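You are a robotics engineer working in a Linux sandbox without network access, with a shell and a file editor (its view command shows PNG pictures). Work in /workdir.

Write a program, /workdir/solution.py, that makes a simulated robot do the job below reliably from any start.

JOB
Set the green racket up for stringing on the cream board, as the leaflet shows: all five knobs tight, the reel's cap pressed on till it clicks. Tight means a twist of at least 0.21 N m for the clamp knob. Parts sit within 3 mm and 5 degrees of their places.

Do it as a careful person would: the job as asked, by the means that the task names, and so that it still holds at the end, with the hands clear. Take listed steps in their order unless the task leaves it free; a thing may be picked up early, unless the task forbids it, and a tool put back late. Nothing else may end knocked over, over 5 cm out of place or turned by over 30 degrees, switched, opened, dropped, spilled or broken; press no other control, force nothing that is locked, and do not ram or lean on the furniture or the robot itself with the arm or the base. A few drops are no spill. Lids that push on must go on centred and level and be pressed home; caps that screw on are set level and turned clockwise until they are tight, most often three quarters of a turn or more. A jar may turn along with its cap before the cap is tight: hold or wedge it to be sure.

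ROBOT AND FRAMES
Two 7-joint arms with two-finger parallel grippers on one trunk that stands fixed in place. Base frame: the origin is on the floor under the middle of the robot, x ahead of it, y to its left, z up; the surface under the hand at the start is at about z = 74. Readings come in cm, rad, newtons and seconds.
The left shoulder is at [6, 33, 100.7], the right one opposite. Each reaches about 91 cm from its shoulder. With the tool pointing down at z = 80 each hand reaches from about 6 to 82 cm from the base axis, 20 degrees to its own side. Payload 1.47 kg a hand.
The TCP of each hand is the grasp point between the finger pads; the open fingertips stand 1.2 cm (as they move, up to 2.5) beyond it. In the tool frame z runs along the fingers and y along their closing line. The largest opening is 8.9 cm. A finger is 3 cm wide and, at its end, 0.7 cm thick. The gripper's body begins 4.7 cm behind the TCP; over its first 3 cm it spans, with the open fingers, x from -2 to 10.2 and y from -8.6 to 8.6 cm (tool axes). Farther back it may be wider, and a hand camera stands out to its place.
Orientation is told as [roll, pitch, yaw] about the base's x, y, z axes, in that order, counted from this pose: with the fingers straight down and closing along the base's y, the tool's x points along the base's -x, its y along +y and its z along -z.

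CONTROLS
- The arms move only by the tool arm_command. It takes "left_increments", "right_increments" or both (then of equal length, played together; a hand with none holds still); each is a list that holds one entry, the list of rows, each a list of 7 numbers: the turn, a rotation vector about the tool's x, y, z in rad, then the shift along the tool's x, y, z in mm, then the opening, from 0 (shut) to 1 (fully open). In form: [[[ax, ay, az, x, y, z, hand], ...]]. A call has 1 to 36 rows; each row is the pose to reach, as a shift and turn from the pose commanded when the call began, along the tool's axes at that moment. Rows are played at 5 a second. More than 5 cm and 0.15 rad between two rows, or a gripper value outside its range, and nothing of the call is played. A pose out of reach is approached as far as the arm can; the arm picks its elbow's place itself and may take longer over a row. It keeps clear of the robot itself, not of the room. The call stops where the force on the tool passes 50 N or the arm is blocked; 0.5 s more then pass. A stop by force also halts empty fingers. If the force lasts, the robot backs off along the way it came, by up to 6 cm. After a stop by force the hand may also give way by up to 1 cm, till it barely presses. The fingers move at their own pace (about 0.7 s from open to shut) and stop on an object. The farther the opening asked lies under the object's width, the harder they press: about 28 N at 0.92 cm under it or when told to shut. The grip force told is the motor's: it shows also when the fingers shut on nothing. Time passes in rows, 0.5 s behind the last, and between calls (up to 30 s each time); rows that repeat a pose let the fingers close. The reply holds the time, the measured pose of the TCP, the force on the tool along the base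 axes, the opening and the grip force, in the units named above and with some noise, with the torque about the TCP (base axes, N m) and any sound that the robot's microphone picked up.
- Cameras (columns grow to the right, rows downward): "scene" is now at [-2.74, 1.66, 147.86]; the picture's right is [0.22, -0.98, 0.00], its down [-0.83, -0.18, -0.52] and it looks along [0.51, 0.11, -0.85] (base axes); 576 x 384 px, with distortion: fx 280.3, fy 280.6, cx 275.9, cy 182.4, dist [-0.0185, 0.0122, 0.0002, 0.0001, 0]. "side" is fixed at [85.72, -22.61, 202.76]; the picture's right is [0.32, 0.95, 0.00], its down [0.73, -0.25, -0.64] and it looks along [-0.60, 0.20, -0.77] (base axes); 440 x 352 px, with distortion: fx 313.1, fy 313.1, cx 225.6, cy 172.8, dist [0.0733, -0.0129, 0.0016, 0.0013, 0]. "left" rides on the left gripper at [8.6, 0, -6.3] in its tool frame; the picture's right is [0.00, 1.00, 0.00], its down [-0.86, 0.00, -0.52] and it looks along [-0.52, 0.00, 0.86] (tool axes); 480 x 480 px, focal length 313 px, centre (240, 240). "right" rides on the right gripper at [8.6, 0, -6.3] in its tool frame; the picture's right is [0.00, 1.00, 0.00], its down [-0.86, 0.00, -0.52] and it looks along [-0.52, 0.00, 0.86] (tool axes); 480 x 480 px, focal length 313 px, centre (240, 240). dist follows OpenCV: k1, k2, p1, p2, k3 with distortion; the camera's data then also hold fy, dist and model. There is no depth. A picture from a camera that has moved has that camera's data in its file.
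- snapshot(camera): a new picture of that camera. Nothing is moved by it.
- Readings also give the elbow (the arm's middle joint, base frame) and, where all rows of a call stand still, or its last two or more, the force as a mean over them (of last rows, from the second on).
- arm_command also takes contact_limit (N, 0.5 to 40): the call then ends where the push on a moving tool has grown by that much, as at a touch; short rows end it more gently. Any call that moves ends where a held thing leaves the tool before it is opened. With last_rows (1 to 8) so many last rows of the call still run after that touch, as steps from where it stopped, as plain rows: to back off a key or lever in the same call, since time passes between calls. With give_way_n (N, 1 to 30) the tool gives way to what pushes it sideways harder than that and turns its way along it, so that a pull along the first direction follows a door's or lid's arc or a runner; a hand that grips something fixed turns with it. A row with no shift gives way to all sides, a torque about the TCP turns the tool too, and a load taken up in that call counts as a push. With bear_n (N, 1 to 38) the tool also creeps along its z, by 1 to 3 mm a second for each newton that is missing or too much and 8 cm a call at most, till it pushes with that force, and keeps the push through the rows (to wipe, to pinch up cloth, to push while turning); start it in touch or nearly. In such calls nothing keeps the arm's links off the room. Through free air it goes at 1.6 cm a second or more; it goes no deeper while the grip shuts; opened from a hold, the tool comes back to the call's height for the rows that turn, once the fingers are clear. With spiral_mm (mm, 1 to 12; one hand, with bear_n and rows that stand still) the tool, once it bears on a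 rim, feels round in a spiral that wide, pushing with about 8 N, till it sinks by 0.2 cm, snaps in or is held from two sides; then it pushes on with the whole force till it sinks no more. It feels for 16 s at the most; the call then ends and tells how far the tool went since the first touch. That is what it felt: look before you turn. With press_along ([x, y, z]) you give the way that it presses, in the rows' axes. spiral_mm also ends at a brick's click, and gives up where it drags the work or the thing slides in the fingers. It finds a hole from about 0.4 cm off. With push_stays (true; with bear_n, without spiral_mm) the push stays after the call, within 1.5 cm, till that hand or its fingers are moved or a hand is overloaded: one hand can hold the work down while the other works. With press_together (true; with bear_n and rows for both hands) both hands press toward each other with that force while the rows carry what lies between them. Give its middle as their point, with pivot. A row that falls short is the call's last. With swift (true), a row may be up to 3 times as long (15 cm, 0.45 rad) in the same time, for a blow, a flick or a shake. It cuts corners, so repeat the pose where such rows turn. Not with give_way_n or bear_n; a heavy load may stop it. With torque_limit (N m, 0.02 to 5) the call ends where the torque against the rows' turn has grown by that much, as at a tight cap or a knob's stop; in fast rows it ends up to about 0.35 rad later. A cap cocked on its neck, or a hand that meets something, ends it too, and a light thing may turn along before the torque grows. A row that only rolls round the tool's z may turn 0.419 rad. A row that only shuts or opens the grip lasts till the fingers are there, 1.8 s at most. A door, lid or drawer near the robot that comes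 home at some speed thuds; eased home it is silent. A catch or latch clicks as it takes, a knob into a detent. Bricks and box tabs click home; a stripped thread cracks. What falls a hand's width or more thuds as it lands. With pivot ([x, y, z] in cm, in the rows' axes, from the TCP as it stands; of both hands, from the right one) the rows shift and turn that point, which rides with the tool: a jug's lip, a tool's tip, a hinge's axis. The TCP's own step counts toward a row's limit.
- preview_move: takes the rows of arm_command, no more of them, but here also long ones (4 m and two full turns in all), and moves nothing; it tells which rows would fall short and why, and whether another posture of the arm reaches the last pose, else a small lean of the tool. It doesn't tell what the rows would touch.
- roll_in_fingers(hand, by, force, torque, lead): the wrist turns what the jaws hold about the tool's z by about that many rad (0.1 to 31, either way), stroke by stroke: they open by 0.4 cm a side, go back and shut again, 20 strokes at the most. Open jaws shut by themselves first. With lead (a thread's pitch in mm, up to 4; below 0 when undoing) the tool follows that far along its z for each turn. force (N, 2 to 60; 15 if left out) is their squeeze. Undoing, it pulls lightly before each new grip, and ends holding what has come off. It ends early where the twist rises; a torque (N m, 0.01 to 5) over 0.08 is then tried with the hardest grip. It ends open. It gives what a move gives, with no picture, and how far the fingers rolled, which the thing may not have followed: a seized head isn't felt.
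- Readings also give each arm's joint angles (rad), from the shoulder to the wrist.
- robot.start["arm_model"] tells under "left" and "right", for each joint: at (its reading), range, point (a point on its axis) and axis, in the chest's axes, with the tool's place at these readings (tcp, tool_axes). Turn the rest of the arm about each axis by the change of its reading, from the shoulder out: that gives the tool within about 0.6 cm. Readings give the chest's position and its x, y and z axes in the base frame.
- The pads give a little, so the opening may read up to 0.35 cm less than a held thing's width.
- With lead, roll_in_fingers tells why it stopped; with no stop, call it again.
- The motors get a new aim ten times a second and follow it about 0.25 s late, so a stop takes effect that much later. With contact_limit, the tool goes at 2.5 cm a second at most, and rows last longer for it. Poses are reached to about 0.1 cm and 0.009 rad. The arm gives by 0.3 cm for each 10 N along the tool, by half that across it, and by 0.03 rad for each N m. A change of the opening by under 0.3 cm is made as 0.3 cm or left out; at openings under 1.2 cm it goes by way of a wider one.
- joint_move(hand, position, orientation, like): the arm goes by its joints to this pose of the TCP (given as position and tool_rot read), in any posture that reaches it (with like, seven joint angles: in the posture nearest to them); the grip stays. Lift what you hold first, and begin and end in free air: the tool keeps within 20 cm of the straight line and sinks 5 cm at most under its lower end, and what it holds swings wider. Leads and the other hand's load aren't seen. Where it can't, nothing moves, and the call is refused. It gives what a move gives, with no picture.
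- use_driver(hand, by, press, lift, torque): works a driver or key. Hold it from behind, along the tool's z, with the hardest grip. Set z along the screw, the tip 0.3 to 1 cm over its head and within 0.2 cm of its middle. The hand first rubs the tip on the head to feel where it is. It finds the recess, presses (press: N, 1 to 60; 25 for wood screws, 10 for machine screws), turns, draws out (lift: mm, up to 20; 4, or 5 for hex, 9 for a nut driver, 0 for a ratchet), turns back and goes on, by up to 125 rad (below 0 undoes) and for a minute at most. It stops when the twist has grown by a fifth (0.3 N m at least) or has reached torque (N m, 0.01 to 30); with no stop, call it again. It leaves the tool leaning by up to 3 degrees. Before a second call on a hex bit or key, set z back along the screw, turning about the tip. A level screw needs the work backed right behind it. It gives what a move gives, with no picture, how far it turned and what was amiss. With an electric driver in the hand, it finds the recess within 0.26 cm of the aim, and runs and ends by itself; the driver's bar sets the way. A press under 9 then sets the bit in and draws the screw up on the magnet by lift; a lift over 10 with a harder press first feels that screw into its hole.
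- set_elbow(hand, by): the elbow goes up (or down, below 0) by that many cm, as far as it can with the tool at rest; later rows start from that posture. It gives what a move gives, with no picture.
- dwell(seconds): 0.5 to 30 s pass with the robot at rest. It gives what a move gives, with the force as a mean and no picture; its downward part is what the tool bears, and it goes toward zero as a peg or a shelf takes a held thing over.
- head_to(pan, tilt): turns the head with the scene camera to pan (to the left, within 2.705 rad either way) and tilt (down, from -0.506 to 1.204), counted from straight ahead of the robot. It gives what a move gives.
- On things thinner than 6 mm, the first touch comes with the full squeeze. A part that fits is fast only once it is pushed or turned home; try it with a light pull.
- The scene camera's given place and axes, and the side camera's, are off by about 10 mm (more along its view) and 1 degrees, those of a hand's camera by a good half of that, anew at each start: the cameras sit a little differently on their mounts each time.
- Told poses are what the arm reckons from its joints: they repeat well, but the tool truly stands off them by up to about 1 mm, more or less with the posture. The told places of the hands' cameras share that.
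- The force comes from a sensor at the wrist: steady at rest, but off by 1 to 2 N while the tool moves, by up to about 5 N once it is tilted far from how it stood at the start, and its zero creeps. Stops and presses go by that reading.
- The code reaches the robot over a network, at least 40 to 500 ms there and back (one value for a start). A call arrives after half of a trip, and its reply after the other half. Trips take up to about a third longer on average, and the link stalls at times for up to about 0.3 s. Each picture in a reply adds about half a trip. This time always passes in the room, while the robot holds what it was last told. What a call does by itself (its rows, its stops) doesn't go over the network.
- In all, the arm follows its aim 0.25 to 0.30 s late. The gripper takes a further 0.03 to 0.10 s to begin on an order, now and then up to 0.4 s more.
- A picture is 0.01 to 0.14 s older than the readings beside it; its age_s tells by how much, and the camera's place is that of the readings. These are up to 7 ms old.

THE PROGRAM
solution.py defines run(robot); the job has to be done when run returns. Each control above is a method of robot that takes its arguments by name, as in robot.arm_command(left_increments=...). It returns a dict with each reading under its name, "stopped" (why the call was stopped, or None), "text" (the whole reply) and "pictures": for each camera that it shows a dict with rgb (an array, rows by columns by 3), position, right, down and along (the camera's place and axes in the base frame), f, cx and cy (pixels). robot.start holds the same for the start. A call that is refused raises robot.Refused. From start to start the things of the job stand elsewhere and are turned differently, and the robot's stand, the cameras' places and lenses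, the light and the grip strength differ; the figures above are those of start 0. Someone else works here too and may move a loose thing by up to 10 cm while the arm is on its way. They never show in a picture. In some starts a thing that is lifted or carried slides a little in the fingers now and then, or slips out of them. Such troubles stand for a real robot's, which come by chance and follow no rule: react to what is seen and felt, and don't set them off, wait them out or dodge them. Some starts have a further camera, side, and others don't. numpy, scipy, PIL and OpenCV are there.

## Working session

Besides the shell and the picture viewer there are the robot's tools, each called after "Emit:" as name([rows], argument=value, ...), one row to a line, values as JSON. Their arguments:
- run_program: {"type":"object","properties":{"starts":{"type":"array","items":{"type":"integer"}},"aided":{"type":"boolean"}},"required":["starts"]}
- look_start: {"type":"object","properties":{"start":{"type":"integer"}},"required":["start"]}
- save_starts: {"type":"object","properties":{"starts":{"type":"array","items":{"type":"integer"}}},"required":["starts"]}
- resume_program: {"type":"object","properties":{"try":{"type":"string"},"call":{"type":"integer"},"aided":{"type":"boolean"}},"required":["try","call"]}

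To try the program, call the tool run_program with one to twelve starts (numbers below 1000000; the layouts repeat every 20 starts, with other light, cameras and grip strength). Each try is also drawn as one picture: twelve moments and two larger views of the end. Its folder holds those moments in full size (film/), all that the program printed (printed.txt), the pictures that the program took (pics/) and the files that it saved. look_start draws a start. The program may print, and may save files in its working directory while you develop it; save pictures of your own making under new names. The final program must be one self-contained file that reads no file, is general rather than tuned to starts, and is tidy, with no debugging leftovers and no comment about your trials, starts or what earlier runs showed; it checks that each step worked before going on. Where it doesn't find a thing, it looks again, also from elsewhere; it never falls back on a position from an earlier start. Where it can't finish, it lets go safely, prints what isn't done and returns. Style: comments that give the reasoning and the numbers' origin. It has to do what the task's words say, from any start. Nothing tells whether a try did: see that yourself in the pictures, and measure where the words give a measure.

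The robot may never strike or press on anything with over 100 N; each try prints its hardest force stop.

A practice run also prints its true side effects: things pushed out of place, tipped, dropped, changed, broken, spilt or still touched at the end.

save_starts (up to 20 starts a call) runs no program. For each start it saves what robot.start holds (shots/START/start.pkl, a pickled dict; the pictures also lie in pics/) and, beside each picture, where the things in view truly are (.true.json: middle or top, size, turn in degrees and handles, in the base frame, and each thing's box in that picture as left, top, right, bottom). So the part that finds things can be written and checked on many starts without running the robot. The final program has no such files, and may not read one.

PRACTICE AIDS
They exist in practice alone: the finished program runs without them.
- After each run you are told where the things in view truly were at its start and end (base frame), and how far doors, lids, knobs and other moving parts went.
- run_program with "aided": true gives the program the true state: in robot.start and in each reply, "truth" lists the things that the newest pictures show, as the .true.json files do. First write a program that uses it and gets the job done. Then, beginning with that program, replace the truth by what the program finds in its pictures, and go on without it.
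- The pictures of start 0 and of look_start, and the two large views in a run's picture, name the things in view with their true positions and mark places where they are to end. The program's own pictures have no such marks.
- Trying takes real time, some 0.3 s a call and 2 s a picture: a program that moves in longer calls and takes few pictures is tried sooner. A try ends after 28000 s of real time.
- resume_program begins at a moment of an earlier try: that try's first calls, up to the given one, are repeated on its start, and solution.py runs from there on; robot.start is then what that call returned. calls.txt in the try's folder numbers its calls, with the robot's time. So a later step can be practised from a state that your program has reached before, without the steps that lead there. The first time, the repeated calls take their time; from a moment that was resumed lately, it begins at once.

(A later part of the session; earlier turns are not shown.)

```bash
cd /workdir; wc -l src/*; cat src/10_base.py src/15_view.py src/20_arm.py
```

```text
   94 src/10_base.py
  120 src/15_view.py
  207 src/20_arm.py
  119 src/30_board.py
  134 src/40_shapes.py
  230 src/45_seeing.py
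  137 src/50_bench.py
  157 src/60_plan.py
  149 src/70_crew.py
  204 src/80_handling.py
  283 src/90_job.py
 1834 total
"""Sets the racket up for stringing on the board, in the order of the leaflet.

Lengths are in cm and angles in rad. A pose is a 4 x 4 matrix into the base frame. All seeing is
done with the two hand cameras: each is first calibrated on the outline printed on the board, and
the parts are then found by fitting their shapes to the edges in several pictures.
"""
import collections
import functools
import itertools

import cv2
import numpy as np
from scipy.optimize import least_squares
from scipy.spatial.transform import Rotation

UP = np.array([0.0, 0.0, 1.0])


class Trouble(Exception):
    """A step did not work as planned; the caller may look again and repeat it."""


# ---------------------------------------------------------------------------------- poses

def shift(x=0.0, y=0.0, z=0.0):
    pose = np.eye(4)
    pose[:3, 3] = x, y, z
    return pose


def turn(x=0.0, y=0.0, z=0.0):
    """The pose that turns by this rotation vector."""
    pose = np.eye(4)
    pose[:3, :3] = cv2.Rodrigues(np.array([x, y, z], float))[0]
    return pose


def inverse(pose):
    return np.linalg.inv(pose)


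def apply(pose, points):
    return np.asarray(points, float) @ pose[:3, :3].T + pose[:3, 3]


def rotation_vector(pose):
    return Rotation.from_matrix(pose[:3, :3]).as_rotvec()


def placed(pose, point):
    """The same orientation at another place."""
    result = pose.copy()
    result[:3, 3] = point
    return result


def raised(pose, height):
    return shift(z=height) @ pose


def gap(first, second):
    """The distance and the angle between two poses."""
    between = inverse(first) @ second
    return np.linalg.norm(between[:3, 3]), np.linalg.norm(rotation_vector(between))


def blend(first, second, share):
    between = inverse(first) @ second
    return first @ shift(*(between[:3, 3] * share)) @ turn(*(rotation_vector(between) * share))


def tilt(pose):
    return np.arccos(np.clip(pose[2, 2], -1, 1))


def heading(vector):
    return np.arctan2(vector[1], vector[0])


def wrap(angle):
    return (angle + np.pi) % (2 * np.pi) - np.pi


def unit(vectors):
    return vectors / np.maximum(np.linalg.norm(vectors, axis=-1, keepdims=True), 1e-9)


def grid(*axes):
    """All combinations of the values along these axes, one in each row."""
    return np.stack(np.meshgrid(*axes, indexing="ij"), -1).reshape(-1, len(axes))


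def span(low, high, step):
    return np.linspace(low, high, int(np.ceil(abs(high - low) / step - 1e-6)) + 1)


# --------------------------------------------------------------------------- the cameras

# From the data sheet: the camera sits beside the fingers and leans 0.5437 towards them.
CAMERA_MOUNT = shift(8.6, 0, -6.3) @ turn(y=-0.5437) @ turn(z=np.pi / 2)
FAINT_EDGE = 0.025      # a change of brightness for each pixel that just stands out of the grain


def sample(image, pixels):
    """The image's values at these (column, row) positions, which may have any shape."""
    shape = pixels.shape[:-1]
    flat = pixels.reshape(-1, 2).astype(np.float32)
    count, width = len(flat), 1024          # remap takes no more than 32767 in a row or column
    flat = np.vstack([flat, np.zeros((width - count % width, 2), np.float32)]).reshape(-1, width, 2)
    values = cv2.remap(image, flat, None, cv2.INTER_LINEAR)
    return values.reshape(-1, *image.shape[2:])[:count].reshape(shape + image.shape[2:])


def grown(mask, pixels):
    disc = cv2.getStructuringElement(cv2.MORPH_ELLIPSE, (2 * pixels + 1,) * 2)
    return cv2.dilate(mask.astype(np.uint8), disc) > 0


class View:
    """A picture of a hand camera, and where it was taken from."""

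    def __init__(self, arm, picture):
        self.rgb, self.focal = picture["rgb"], picture["f"]
        self.centre = np.array([picture["cx"], picture["cy"]]) - 0.5    # to pixel indices
        # The picture's axes are told more finely than the tool's angles. The place is taken from
        # the TCP's reading, so that what is seen lies in the frame in which the arm is steered.
        told = np.eye(4)
        axes = np.transpose([picture["right"], picture["down"], picture["along"]])
        told[:3, :3] = Rotation.from_matrix(axes).as_matrix()
        self.tool = placed(told @ inverse(CAMERA_MOUNT), arm.pose[:3, 3])
        self.camera = self.tool @ arm.mount
        self.opening = min(arm.width, FULL_OPENING)
        self.fields = {}

    @property
    def eye(self):
        return self.camera[:3, 3]

    def project(self, points):
        local = (points - self.eye) @ self.camera[:3, :3]
        return local[..., :2] / np.maximum(local[..., 2:], 1e-3) * self.focal + self.centre

    def rays(self, pixels):
        flat = (np.asarray(pixels, float) - self.centre) / self.focal
        return unit(np.concatenate([flat, np.ones_like(flat[..., :1])], -1) @ self.camera[:3, :3].T)

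    def on_level(self, pixels, height):
        rays = self.rays(pixels)
        return self.eye + rays * (height - self.eye[2]) / np.minimum(rays[..., 2:], -1e-3)

    def scale(self, point):
        """Pixels for each cm at this point."""
        return self.focal / max((point - self.eye) @ self.camera[:3, 2], 3.0)

    def sees(self, points):
        return sample(self.free, self.project(np.asarray(points, float))) > 0.9

    def across(self, points, tangents):
        """The pixels of points on an edge, and the edge's normals in the picture."""
        pixels = self.project(points)
        along = unit(self.project(points + 1e-3 * tangents) - pixels)
        return pixels, along[:, ::-1] * (1, -1)

    def free(self):
        """1 where the picture shows the room, 0 at its border and on the camera's own fingers."""
        mask = np.zeros(self.rgb.shape[:2], np.uint8)
        for low, high, _ in hand_blocks(self.opening)[:8]:
            corners = self.project(apply(self.tool, grid(*zip(low, high))))
            cv2.fillConvexPoly(mask, cv2.convexHull(np.clip(corners, -4e3, 4e3).astype(np.int32)), 1)
        mask[[0, -1]] = mask[:, [0, -1]] = 1
        return (~grown(mask, 5)).astype(np.float32)

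    def balanced(self):
        """The colours as shares of those of the table and the board, which fill most of any
        picture. This takes out the exposure and the colour cast."""
        colours = cv2.GaussianBlur(self.rgb, (0, 0), 0.7).astype(np.float32)
        some = colours[::4, ::4][self.free[::4, ::4] > 0]
        pale = some[some.min(1) >= np.percentile(some.min(1), 65)]
        return colours / np.maximum(np.median(pale, axis=0), 1)

    def hsv(self):
        return cv2.cvtColor(self.balanced, cv2.COLOR_RGB2HSV)

    def print_lines(self):
        """How much darker than its surroundings a pixel is, within pale areas only."""
        grey = np.log(self.rgb.astype(np.float32).mean(2) + 8)
        ridges = cv2.GaussianBlur(grey, (0, 0), 3) - cv2.GaussianBlur(grey, (0, 0), 0.7)
        smooth = cv2.medianBlur(self.hsv, 5)
        return ridges * self.free * ~grown((smooth[..., 1] > 0.25) | (smooth[..., 2] < 0.35), 4)

    def smooth(self):
        return cv2.GaussianBlur(self.rgb.astype(np.float32), (0, 0), 0.6)

    def directions(self):
        """Along each edge, the cosine and sine of twice its normal's angle; elsewhere zero."""
        logs = np.log(self.smooth + 12)
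        right, down = (cv2.Sobel(logs, -1, *order) / 8 for order in ((1, 0), (0, 1)))
        doubled = np.dstack([(right ** 2 - down ** 2).mean(2), (2 * right * down).mean(2)])
        strength = np.sqrt(np.linalg.norm(doubled, axis=2)) + 1e-6
        crest = (strength / cv2.dilate(strength, np.ones((3, 3)))) ** 6
        return doubled * (crest * self.free / (strength ** 2 + FAINT_EDGE ** 2))[..., None]

    def edge_field(self, blur):
        """The directions spread over `blur` pixels, scaled so that a lone edge reads about 1."""
        blur = 1.4 ** round(np.log(max(blur, 1)) / np.log(1.4))
        if blur not in self.fields:
            self.fields[blur] = cv2.GaussianBlur(self.directions, (0, 0), blur) * np.float32(1.8 * blur)
        return self.fields[blur]


# ------------------------------------------------------------------------------- the arms

FULL_OPENING = 8.9
POINTING_DOWN = np.diag([-1.0, 1.0, -1.0, 1.0])     # the tool's pose at roll = pitch = yaw = 0
ROW_SHIFT, ROW_TURN, MOST_ROWS = 4.5, 0.14, 36      # a little under the limits of arm_command


def tip_reach(opening):
    """How far the fingertips stand beyond the TCP: they swing on parallel links 5.5 long."""
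    return np.sqrt(5.5 ** 2 - (opening / 2 - 0.9) ** 2) - 2.97


def hand_blocks(opening):
    """The hand as boxes (low corner, high corner) in the tool frame, with the spacing at which
    each is sampled. The sizes are from the data sheet and from pictures of the other hand."""
    inner, tip = opening / 2, tip_reach(opening)
    knuckle = min(inner + 5.0, 8.7)
    finger = [((-1.5, inner, tip - 1.0), (1.5, inner + 0.7, tip), 0.25),
              ((-1.5, inner, tip - 4.0), (1.5, inner + 1.35, tip - 1.0), 0.35),
              ((-1.5, inner, -4.7), (1.5, inner + 2.6, tip - 4.0), 0.6),
              ((-1.5, inner + 2.6, -7.5), (1.5, knuckle, tip - 5.2), 0.8)]
    other = [((a[0], -b[1], a[2]), (b[0], -a[1], b[2]), step) for a, b, step in finger]
    return finger + other + [
        ((-1.5, -1.5, -4.7), (1.5, 1.5, -2.2), 0.4),        # what a stud meets between the fingers
        ((-2.8, -5.3, -7.7), (2.8, 5.3, -4.7), 0.8),        # palm
        ((-3.8, -5.3, -15.0), (3.8, 5.3, -7.7), 1.0),       # motor
        ((-5.9, -2.5, -12.0), (-3.3, 2.5, -8.2), 0.8),      # plug box
        ((7.8, -2.3, -9.7), (11.0, 2.3, -5.6), 0.8),        # camera
        ((-4.8, -4.8, -26.0), (4.8, 4.8, -15.0), 2.0)]      # wrist


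def box_surface(low, high, step):
    points = grid(*(span(a, b, step) for a, b in zip(low, high)))
    return points[(np.isclose(points, low) | np.isclose(points, high)).any(1)]


@functools.lru_cache(maxsize=None)
def hand_points(opening):
    return np.vstack([box_surface(*block) for block in hand_blocks(opening)])


@functools.lru_cache(maxsize=None)
def hand_corners(opening):
    return np.vstack([grid(*zip(low, high)) for low, high, _ in hand_blocks(opening)])


class Link:
    """The robot with its newest readings."""

    def __init__(self, robot):
        self.robot, self.readings = robot, robot.start

    def call(self, control, **arguments):
        try:
            self.readings = getattr(self.robot, control)(**arguments)
        except self.robot.Refused as refusal:
            raise Trouble(f"{control} was refused: {refusal}") from refusal
        return self.readings


class Arm:
    def __init__(self, link, side):
        self.link, self.side = link, side
        start = link.robot.start
        model, chest = start["arm_model"][side], np.eye(4)
        chest[:3, :3], chest[:3, 3] = np.transpose(start["chest axes"]), start["chest position"]
        self.pivots = apply(chest, model["point"])
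        self.axes = unit(np.array(model["axis"]) @ chest[:3, :3].T)
        self.known_joints, self.limits = np.array(model["at"]), np.array(model["range"])
        self.known_pose = shift(*apply(chest, model["tcp"]))
        self.known_pose[:3, :3] = Rotation.from_matrix(
            chest[:3, :3] @ np.transpose(model["tool_axes"])).as_matrix()
        self.shoulder = self.pivots[0]
        self.opening = FULL_OPENING     # as last asked for
        self.mount = CAMERA_MOUNT       # the camera in the tool frame
        self.board = None               # the board's pose as this arm reckons it

    def reading(self, name):
        return np.array(self.link.readings[f"{self.side}_{name}"])

    @property
    def pose(self):
        pose = shift(*self.reading("position"))
        pose[:3, :3] = Rotation.from_euler("xyz", self.reading("tool_rot")).as_matrix()
        return pose @ POINTING_DOWN

    @property
    def width(self):
        return float(self.reading("grip_width"))

    def forward(self, joints):
        """The tool's pose at these joint angles, with a point and the direction of each axis."""
        chain, pivots, axes = np.eye(4), [], []
        for pivot, axis, angle in zip(self.pivots, self.axes, joints - self.known_joints):
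            pivots.append(apply(chain, pivot))
            axes.append(chain[:3, :3] @ axis)
            step = turn(*(axis * angle))
            step[:3, 3] = pivot - step[:3, :3] @ pivot
            chain = chain @ step
        return chain @ self.known_pose, np.array(pivots), np.array(axes)

    def posture(self, pose, spare=0.0):
        """Joint angles for a pose, or None where it is not in reach with `spare` cm to spare.

        The third joint is kept at zero: the elbow then stands above the line from shoulder to
        wrist, clear of the table and of the other arm."""
        wrist = apply(pose, (0, 0, -24.7)) - self.shoulder      # the tool is 24.7 from the wrist
        if not 18.8 + spare < np.linalg.norm(wrist) < 72.2 - spare:     # 72.5 with the arm stretched
            return None
        joints = np.array([self.axes[0, 2] * heading(wrist), 0.2, 0, 1.6, 0, 1.3, 0])
        now, _, axes = self.forward(joints)
        joints[6] = np.arctan2(np.cross(now[:3, 0], pose[:3, 0]) @ axes[6], now[:3, 0] @ pose[:3, 0])
        free = [0, 1, 3, 4, 5, 6]
        for _ in range(20):
            now, pivots, axes = self.forward(joints)
            error = np.r_[pose[:3, 3] - now[:3, 3], 20 * rotation_vector(pose @ inverse(now))]
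            if np.linalg.norm(error) < 0.03:
                joints[6] = wrap(joints[6])
                margin = 0.08 + 0.07 * spare
                inside = (joints > self.limits[:, 0] + margin) & (joints < self.limits[:, 1] - margin)
                # The elbow is straight at 0.4 and the wrist at 0: both are singular there.
                return joints if inside.all() and joints[3] > 0.55 + margin and joints[5] > 0.2 + margin else None
            slope = np.c_[np.cross(axes, now[:3, 3] - pivots), 20 * axes][free]
            step = np.linalg.solve(slope @ slope.T + 0.3 * np.eye(6), slope @ error)
            joints[free] += step * min(1.0, 0.5 / np.abs(step).max())
        return None

    def play(self, poses, openings=None, **options):
        """Plays rows that lead through these poses, and returns the reply."""
        back = inverse(self.pose)
        openings = [self.opening] * len(poses) if openings is None else openings
        rows = [[*map(float, rotation_vector(back @ pose)), *map(float, 10 * (back @ pose)[:3, 3]),
                 float(min(opening / FULL_OPENING, 1.0))] for pose, opening in zip(poses, openings)]
        self.opening = openings[-1]
        return self.link.call("arm_command", **{f"{self.side}_increments": [rows]}, **options)

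    def line(self, goal, step=ROW_SHIFT, **options):
        """Moves straight towards the goal. Tells whether something stopped the move."""
        start = self.pose
        distance, angle = gap(start, goal)
        count = int(max(min(distance / step, MOST_ROWS - 1), angle / ROW_TURN)) + 1
        poses = [blend(start, goal, (i + 1) / count) for i in range(count)]
        return self.play(poses, **options)["stopped"] is not None

    def glide(self, goal, step=ROW_SHIFT):
        """A straight move through free air, which has to arrive."""
        if gap(self.pose, goal)[0] < 0.15 and gap(self.pose, goal)[1] < 0.01:
            return
        for _ in range(2):
            if self.line(goal, step):
                break
            distance, angle = gap(self.pose, goal)
            if distance < 0.5 and angle < 0.03:
                return
        raise Trouble(f"the {self.side} arm was held up on its way")

    def settle(self, goal, within=0.04, within_angle=0.01):
        """Friction in the joints leaves the tool up to 1 mm short: small steps take that out."""
        self.glide(goal)
        for _ in range(4):
            error = goal[:3, 3] - self.pose[:3, 3]
            if np.hypot(*error[:2]) < within and abs(error[2]) < 2 * within and gap(self.pose, goal)[1] < within_angle:
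                return
            self.line(goal)

    def feel(self, goal, step=0.4, force=6.0):
        """A slow straight move that ends at a touch. Tells whether it was ended so."""
        return self.line(goal, step, contact_limit=force)

    def bear(self, force, rows, **options):
        """Presses straight down with this force, and returns the reply."""
        return self.play([self.pose] * rows, bear_n=force, press_along=(-self.pose[2, :3]).tolist(), **options)

    def spin(self, angle, step, point, **options):
        """Turns the tool about the vertical through a point, anticlockwise from above, by at most
        `step` in a row. Tells whether something stopped the move."""
        axis, pivot = self.pose[2, :3], apply(inverse(self.pose), point)
        if step > ROW_TURN:     # such rows may only roll round the tool's own axis
            axis = np.array([0.0, 0.0, -1.0])
        else:
            options["pivot"] = pivot.tolist()
        rows = [[*map(float, axis * turned), 0.0, 0.0, 0.0, float(self.opening / FULL_OPENING)]
                for turned in span(0, angle, step)[1:]]
        return self.link.call("arm_command", **{f"{self.side}_increments": [rows]}, **options)["stopped"] is not None

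    def swing(self, goal, joints):
        """A move by the joints, which also puts the elbow back in its place."""
        angles = Rotation.from_matrix((goal @ POINTING_DOWN)[:3, :3]).as_euler("xyz")
        reply = self.link.call("joint_move", hand=self.side, position=goal[:3, 3].tolist(),
                               orientation=angles.tolist(), like=joints.tolist())
        distance, angle = gap(self.pose, goal)
        if reply["stopped"] or distance > 1.0 or angle > 0.05:
            raise Trouble(f"the {self.side} arm was held up on its way")

    def set_fingers(self, opening):
        """The first row lasts till the fingers are there; the second lets the grip firm up."""
        self.play([self.pose] * 2, [opening] * 2)

    def rest(self):
        """Stands still for a moment, after which force and torque read true."""
        self.link.call("dwell", seconds=0.5)

    def picture(self):
        self.rest()
        return View(self, self.link.robot.snapshot(camera=self.side)["pictures"][self.side])
```

```bash
cd /workdir; cat src/60_plan.py src/70_crew.py
```

```text
# --------------------------------------------------------------------------- choosing a grip

# For each shape: the height on its axis of the point that is gripped, how far the fingertips go
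# past that point at most, and how far the tool may lean against the axis while it is mounted.
# On the post, the saddle and the reel the tips stay high enough for the stud to miss the palm.
GRIPS = {POST: (2.6, 0.7, 0.8), SADDLE: (3.0, 1.0, 0.8), BAR: (0.9, 0.7, 0.55), PAD: (0.75, 0.55, 0.27),
         KNOB: (1.4, 0.9, 0.27), REEL: (2.85, 2.0, 0.55), RING: (0.62, 0.45, 0.27), CAP: (1.0, 0.7, 0.27)}
YAWS = np.arange(24) * -np.pi / 12          # clockwise, as the knobs are turned
# From roomy to tight: the margin round the hand, the opening beyond the part's width, the cost.
FITS = (0.8, 1.8, 0.0), (0.4, 1.3, 0.5), (0.2, 0.9, 1.3)
TRAVEL_HEIGHT = 11.5    # of the hand and its load over the table: a loose knob on its stud reaches 10.3
MOST_TILT = 1.15        # of the tool; beyond that the wrist comes down to the table

Plan = collections.namedtuple("Plan", "cost arm part grip width opening goal sweep")


@functools.lru_cache(maxsize=None)
def grips(shape):
    """The tool's poses in the part's frame, each with the width gripped, its lean and its cost."""
    found = []
    if shape is RACKET:
        # It balances near y = 21. The fingers have to stay between the throat and the saddle.
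        for y, roll, pitch, yaw in itertools.product(span(17, 28, 1.4), span(-0.54, 0.54, 0.18),
                                                     span(-0.5, 0.5, 0.17), (-np.pi / 2, np.pi / 2)):
            pose = shift(y=y) @ turn(y=roll) @ turn(z=yaw) @ turn(y=pitch) @ POINTING_DOWN
            found.append((pose @ shift(z=0.78 - tip_reach(shape.width)), shape.width, 0.0, 0.12 * abs(y - 20)))
    else:
        height, deepest, _ = GRIPS[shape]
        sides = [(yaw, shape.width, 0.0) for yaw in (YAWS[::12] if shape.blocks else YAWS)]
        if shape.blocks:
            sides += [(yaw, 2 * shape.highs[:, 0].max(), 0.8) for yaw in YAWS[6::12]]
        leans = np.r_[0.13, -0.13, 0.39, -0.39, -YAWS - np.pi]
        for (yaw, width, cost), lean, offset, share in itertools.product(
                sides, leans, (0, 0.5, -0.5, 0.9, -0.9), span(0, 1, 0.25)):
            # A part that lies across the fingers is safe only once they reach past its axis.
            depth = deepest + share * (0.08 + 0.3 * abs(np.sin(lean)) - deepest)
            pose = turn(z=yaw) @ shift(z=height) @ turn(y=lean) @ POINTING_DOWN
            found.append((pose @ shift(offset, 0, depth - tip_reach(width)), width, abs(lean),
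                          cost + 0.9 * share + 0.5 * abs(offset)))
    return tuple(map(np.array, zip(*found)))


class Room:
    """Tells where a hand can go while the bench stands as it does, but for one part."""

    def __init__(self, bench, without=None):
        self.floor, self.heights, self.known = bench.floor, bench.heights(without), {}
        discs = {margin: cv2.getStructuringElement(cv2.MORPH_ELLIPSE, (2 * round(margin / CELL) + 1,) * 2)
                 for margin, _, _ in FITS}
        self.widened = {margin: cv2.dilate(self.heights, disc) for margin, disc in discs.items()}

    def clearance(self, points, margin):
        return points[..., 2] - self.widened[margin][cells(points)]

    def is_clear(self, pose, opening, margin):
        """The fingertips may come within 0.12 of what is under them, the rest of the hand within 0.6."""
        points = hand_points(round(opening, 1))
        needed = np.clip(0.12 + 0.08 * (tip_reach(opening) - 1 - points[:, 2]), 0.12, 0.6)
        return all((self.clearance(apply(pose, points[::every]), margin) > needed[::every]).all()
                   for every in (13, 1))

    def reaches(self, arm, pose):
        """Whether the arm reaches the pose, and the place above it from which it travels."""
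        key = arm.side, np.round(pose[:3, :3], 2).tobytes(), np.round(2 * pose[:3, 3]).tobytes()
            rise = max(self.floor + TRAVEL_HEIGHT + 4 - pose[2, 3], 0) + 2
            self.known[key] = all(arm.posture(raised(pose, z), 0.9) is not None for z in (rise, 0))

    def fits(self, arm, pose, openings, margin):
        key = arm.side, (np.round(pose, 2) + 0.0).tobytes(), openings, margin
            self.known[key] = (np.linalg.norm(apply(pose, (0, 0, -24.7)) - arm.shoulder) < 72
                               and all(self.is_clear(pose, opening, margin) for opening in openings)
                               and self.reaches(arm, pose))

    def in_sight(self, point, eye):
        return (self.clearance(point + np.outer(span(0.15, 0.6, 0.02), eye - point), 0.2) > 0).all()


def longest_run(flags):
    """The start and the length of the longest stretch of true flags, which are joined in a ring."""
    def length(start):
        return next((k for k in range(len(flags)) if not flags[(start + k) % len(flags)]), len(flags))

    start = max(range(len(flags)), key=length)
    return start, length(start)


def plan_move(arm, part, room, targets, mounting, luck):
    """The best grip with which the arm can both take the part and set it down at one of the
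    targets, or None. A target is a list of poses that are equally good. `luck` adds to the cost of
    the grips, so that one that has failed is not chosen for ever."""
    shape = part.shape
    poses, widths, leans, costs = grips(shape)
    tilts = np.arccos(np.clip([-(pose @ poses)[:, 2, 2] for pose in (part.pose, targets[0][0])], -1, 1)).max(0)
    usable = (tilts < MOST_TILT) & (np.linalg.norm((part.pose @ poses @ (0, 0, -24.7, 1))[:, :3] - arm.shoulder, axis=1) < 72)
    if mounting:    # spares the search where the seat is out of reach however the tool is turned
        usable &= np.hypot(*(targets[0][0][:3, 3] - arm.shoulder)[:2]) < 72 + 23 * np.sin(tilts) + 35 * (shape is RACKET)
    if mounting and shape is not RACKET:
        usable &= leans < GRIPS[shape][2]
    costs = costs + 2 * tilts + 2 * leans * mounting + luck(len(costs))
    screwing = mounting and shape is KNOB
    for cost, i, margin, play in sorted((costs[i] + extra, i, margin, play)
                                        for i in np.flatnonzero(usable) for margin, play, extra in FITS):
        openings = min(widths[i] + play, FULL_OPENING), widths[i]
        pick = part.pose @ poses[i]
        if not room.fits(arm, pick, openings, margin):
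            continue
        if margin == FITS[0][0] and shape is not RACKET and not room.in_sight(
                part.centre, apply(raised(pick, 3), arm.mount[:3, 3])):
            continue
        for goals in targets:
            start, length = longest_run([room.fits(arm, goal @ poses[i], openings, margin) for goal in goals])
            # A knob needs room for strokes of at least 1.3 rad, and begins at their start.
            if length >= (6 if screwing else 1):
                goal = goals[(start + (0 if screwing else length // 2)) % len(goals)]
                return Plan(cost, arm, part, poses[i], widths[i], openings[0], goal,
                            (min(length, 22) - 1) * np.pi / 12)
    return None


def turned_about(pose, shape):
    """The poses that look the same as this one: any yaw of a round part, both ways round of a block."""
    return [pose] if shape is RACKET else [pose @ turn(z=yaw) for yaw in (YAWS[::12] if shape.blocks else YAWS)]


def plan_relay(arms, part, bench, room, seat, luck):
    """A move to a free spot, for a part that cannot go straight to its seat because it lies
    askew, is hemmed in, or is in reach of the wrong arm only."""
    shape = part.shape
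    taker = min(arms, key=lambda arm: np.linalg.norm(seat[:3, 3] - arm.shoulder))
    # What lies upside down takes two moves, and is laid on its side by the first.
    attitudes = [turn()] if tilt(part.pose) < 2.0 else [turn(x=np.pi / 2), turn(y=np.pi / 2)]
    spots = bench.free_spots(part)
    for arm, attitude in itertools.product(sorted(arms, key=lambda arm: np.linalg.norm(part.centre - arm.shoulder)),
                                           attitudes):
        def awkwardness(spot):
            """Both arms work best 35 to 58 from their shoulders."""
            point, free = spot
            reaches = [np.hypot(*(point - each.shoulder)[:2]) for each in (arm, taker)]
            return sum(max(abs(reach - 46.5) - 11.5, 0) for reach in reaches) - 2 * min(free, 7)

        body = attitude @ shift(*-shape.middle)
        body = raised(body, -apply(body, shape.skin)[:, 2].min())
        chosen = []
        for point, _ in sorted(spots, key=awkwardness):
            if len(chosen) < 5 and all(np.linalg.norm(point - other) > 7 for other in chosen):
                chosen.append(point)
        targets = [[shift(*point) @ turn(z=yaw) @ body for yaw in YAWS] for point in chosen]
        plan = plan_move(arm, part, room, targets, False, luck) if targets else None
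        if plan:
            return plan
    return None


# ---------------------------------------------------------------------- moving and looking

def viewpoint(target, distance, azimuth, slant):
    """The tool's pose from which its camera looks at the target, `slant` off the vertical. The
    target then lies 0.14 under the picture's middle, clear of the fingers."""
    tool = turn(z=azimuth + np.pi) @ turn(y=0.40 - slant) @ POINTING_DOWN
    eye = target + distance * apply(turn(z=azimuth) @ turn(y=slant), UP)
    return placed(tool, eye - tool[:3, :3] @ CAMERA_MOUNT[:3, 3])


# Sets of views, each as (azimuth from the line shoulder to target, slant).
CALIBRATION_VIEWS = (-2.6, 0.65), (-1.6, 0.0), (-0.5, 0.6), (0.5, 0.0), (1.6, 0.65), (2.6, 0.1)
SURVEY_VIEWS = (-2.4, 0.5), (-0.9, 0.5), (0.0, 0.05), (0.9, 0.5), (2.4, 0.5)
CLOSE_VIEWS = (-2.1, 0.5), (0.0, 0.4), (2.1, 0.5)


class Crew:
    """Both arms, of which one works while the other waits out of the way."""

    def __init__(self, robot):
        self.link = Link(robot)
        self.arms = [Arm(self.link, "left"), Arm(self.link, "right")]
        self.parked = set()
        self.load = None        # the part in the working hand, with its pose in the tool's frame
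        # Until the board is seen, only its height is of use: it is put in the middle of the reach.
        self.bench = Bench(shift(50, 0, TABLE_ABOUT + BOARD_THICKNESS), [arm.shoulder for arm in self.arms])

    def nearest_first(self, point):
        return sorted(self.arms, key=lambda arm: np.linalg.norm(point - arm.shoulder))

    def outline(self, arm):
        """Points of the hand and its load, in the tool's frame."""
        opening = round(arm.opening, 1)
        load = [self.load.skin[::9]] if self.load and arm not in self.parked else []
        return np.vstack([hand_corners(opening), hand_points(opening)[::7]] + load)

    def aloft(self, arm, pose, extra=0.0):
        """The pose, raised as far as is needed to pass over everything on the table."""
        lowest = apply(pose, self.outline(arm))[:, 2].min()
        return raised(pose, max(self.bench.floor + TRAVEL_HEIGHT + extra - lowest, 0))

    def call_up(self, arm):
        for other in self.arms:
            if other is not arm:
                self.park(other)
        self.parked.discard(arm)

    def park(self, arm):
        if arm not in self.parked:
            self.cross(arm, shift(28, np.sign(arm.shoulder[1]) * 58, 105) @ turn(z=np.pi) @ POINTING_DOWN)
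            self.parked.add(arm)

    def travel(self, arm, goal):
        self.call_up(arm)
        self.cross(arm, goal)

    def cross(self, arm, goal):
        """Rises, swings across by the joints, and comes straight down to the goal. Where the swing
        would dip or pass too near the leaflet, it is made higher up or nearer to the robot."""
        arm.glide(self.aloft(arm, arm.pose))
        room, points = Room(self.bench), self.outline(arm)
        for extra, back in (0, 0), (4, 0), (3, 8), (3, 16), (8, 24):
            stops = [shift(x=-back) @ self.aloft(arm, pose, extra) for pose in (arm.pose, goal) if extra]
            route = [(stop, arm.posture(stop)) for stop in stops + [self.aloft(arm, goal)]]
            if route[-1][1] is None:
                raise Trouble(f"a place is out of the {arm.side} arm's reach")
            route = [(stop, joints) for stop, joints in route if joints is not None]
            postures = [arm.reading("joint angles")] + [joints for _, joints in route]
            passed = np.array([apply(arm.forward(first + share * (second - first))[0], points)
                               for first, second in itertools.pairwise(postures) for share in span(0.05, 1, 0.05)])
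            if room.clearance(passed, 0.2).min() > 0.5 and passed[..., 2].min() > room.floor + TRAVEL_HEIGHT - 2.5:
                break
        else:
            raise Trouble(f"no clear way was found for the {arm.side} arm")
        for stop, joints in route:
            arm.swing(stop, joints)
        arm.glide(goal)

    def look_around(self, arm, target, distance, angles):
        """Takes pictures of the target from those of these sides that the arm can get to."""
        room, outward, poses = Room(self.bench), heading(target - arm.shoulder), []
        for azimuth, slant in angles:
            options = (viewpoint(target, distance, outward + azimuth + aside, slant * share)
                       for aside in (0, 0.3, -0.3, 0.7, -0.7) for share in (1, 0.6, 0.3))
            pose = next((pose for pose in options if room.fits(arm, pose, (FULL_OPENING,), 0.8)), None)
            if pose is not None:
                poses.append(pose)
        # In this order the wrist winds through its range once.
        poses.sort(key=lambda pose: arm.posture(pose)[6], reverse=bool(arm.reading("joint angles")[6] > 0))
        views = []
        for pose in poses:
            try:
                self.call_up(arm)
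                if arm.opening < FULL_OPENING and not self.load:
                    arm.glide(self.aloft(arm, arm.pose))
                    arm.set_fingers(FULL_OPENING)
                self.cross(arm, pose)
                views.append(arm.picture())
            except Trouble as trouble:
                print("A view was left out:", trouble)
        return views

    def find_board(self):
        """Looks for the board from high up, first straight ahead and then to the sides."""
        arm, height = self.arms[0], self.bench.board[2, 3]
        for x, y in (52, 8), (40, 22), (60, -6), (38, -8), (64, 24):
            for view in self.look_around(arm, np.array([x, y, height]), 46, [(0.0, -0.1)]):
                board, _, share = fit_board([view], spot_board(view, height), arm.mount, False)
                if share > 0.6:         # 0.7 and more on the board, 0.47 at most elsewhere
                    self.bench.board = board
                    return
        raise Trouble("the board was not found")

    def calibrate(self, arm):
        """Finds the board in this arm's own reckoning, and with it the seat of the arm's camera."""
        views = self.look_around(arm, self.bench.board[:3, 3], 29, CALIBRATION_VIEWS)
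        if len(views) < 4:
            raise Trouble(f"the {arm.side} arm has too few views of the board")
        board, mount, share = fit_board(views, self.bench.board, arm.mount, True)
        if share < 0.6:
            raise Trouble("the board is not where it was first seen")
        self.bench.board = arm.board = board
        arm.mount = mount
        return views

    def follow_board(self, arm):
        """Checks whether the board has been moved, and if so moves all that is known of it along."""
        views = self.look_around(arm, arm.board[:3, 3], 34, CLOSE_VIEWS)
        if len(views) > 1:
            guesses = [arm.board] + [spot_board(view, arm.board[2, 3]) for view in views[:2]]
            board, _, share = max((fit_board(views, guess, arm.mount, False) for guess in guesses),
                                  key=lambda fit: fit[2])
            if share > 0.4:             # what is mounted hides some of the print
                change = board @ inverse(arm.board)
                for holder in self.arms + [self.bench]:
                    holder.board = change @ holder.board

    def survey(self, middle, radius, angles=SURVEY_VIEWS):
        """Looks over a part of the table, and notes what lies there."""
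        middle = np.r_[middle[:2], self.bench.floor + 1.0]
        for arm in self.nearest_first(middle):
            views = self.look_around(arm, middle, 12 + radius, angles)
            if len(views) > 1:
                self.bench.map_ground(views)
                self.bench.take_stock(views, middle, radius)
                return views
        return []
```

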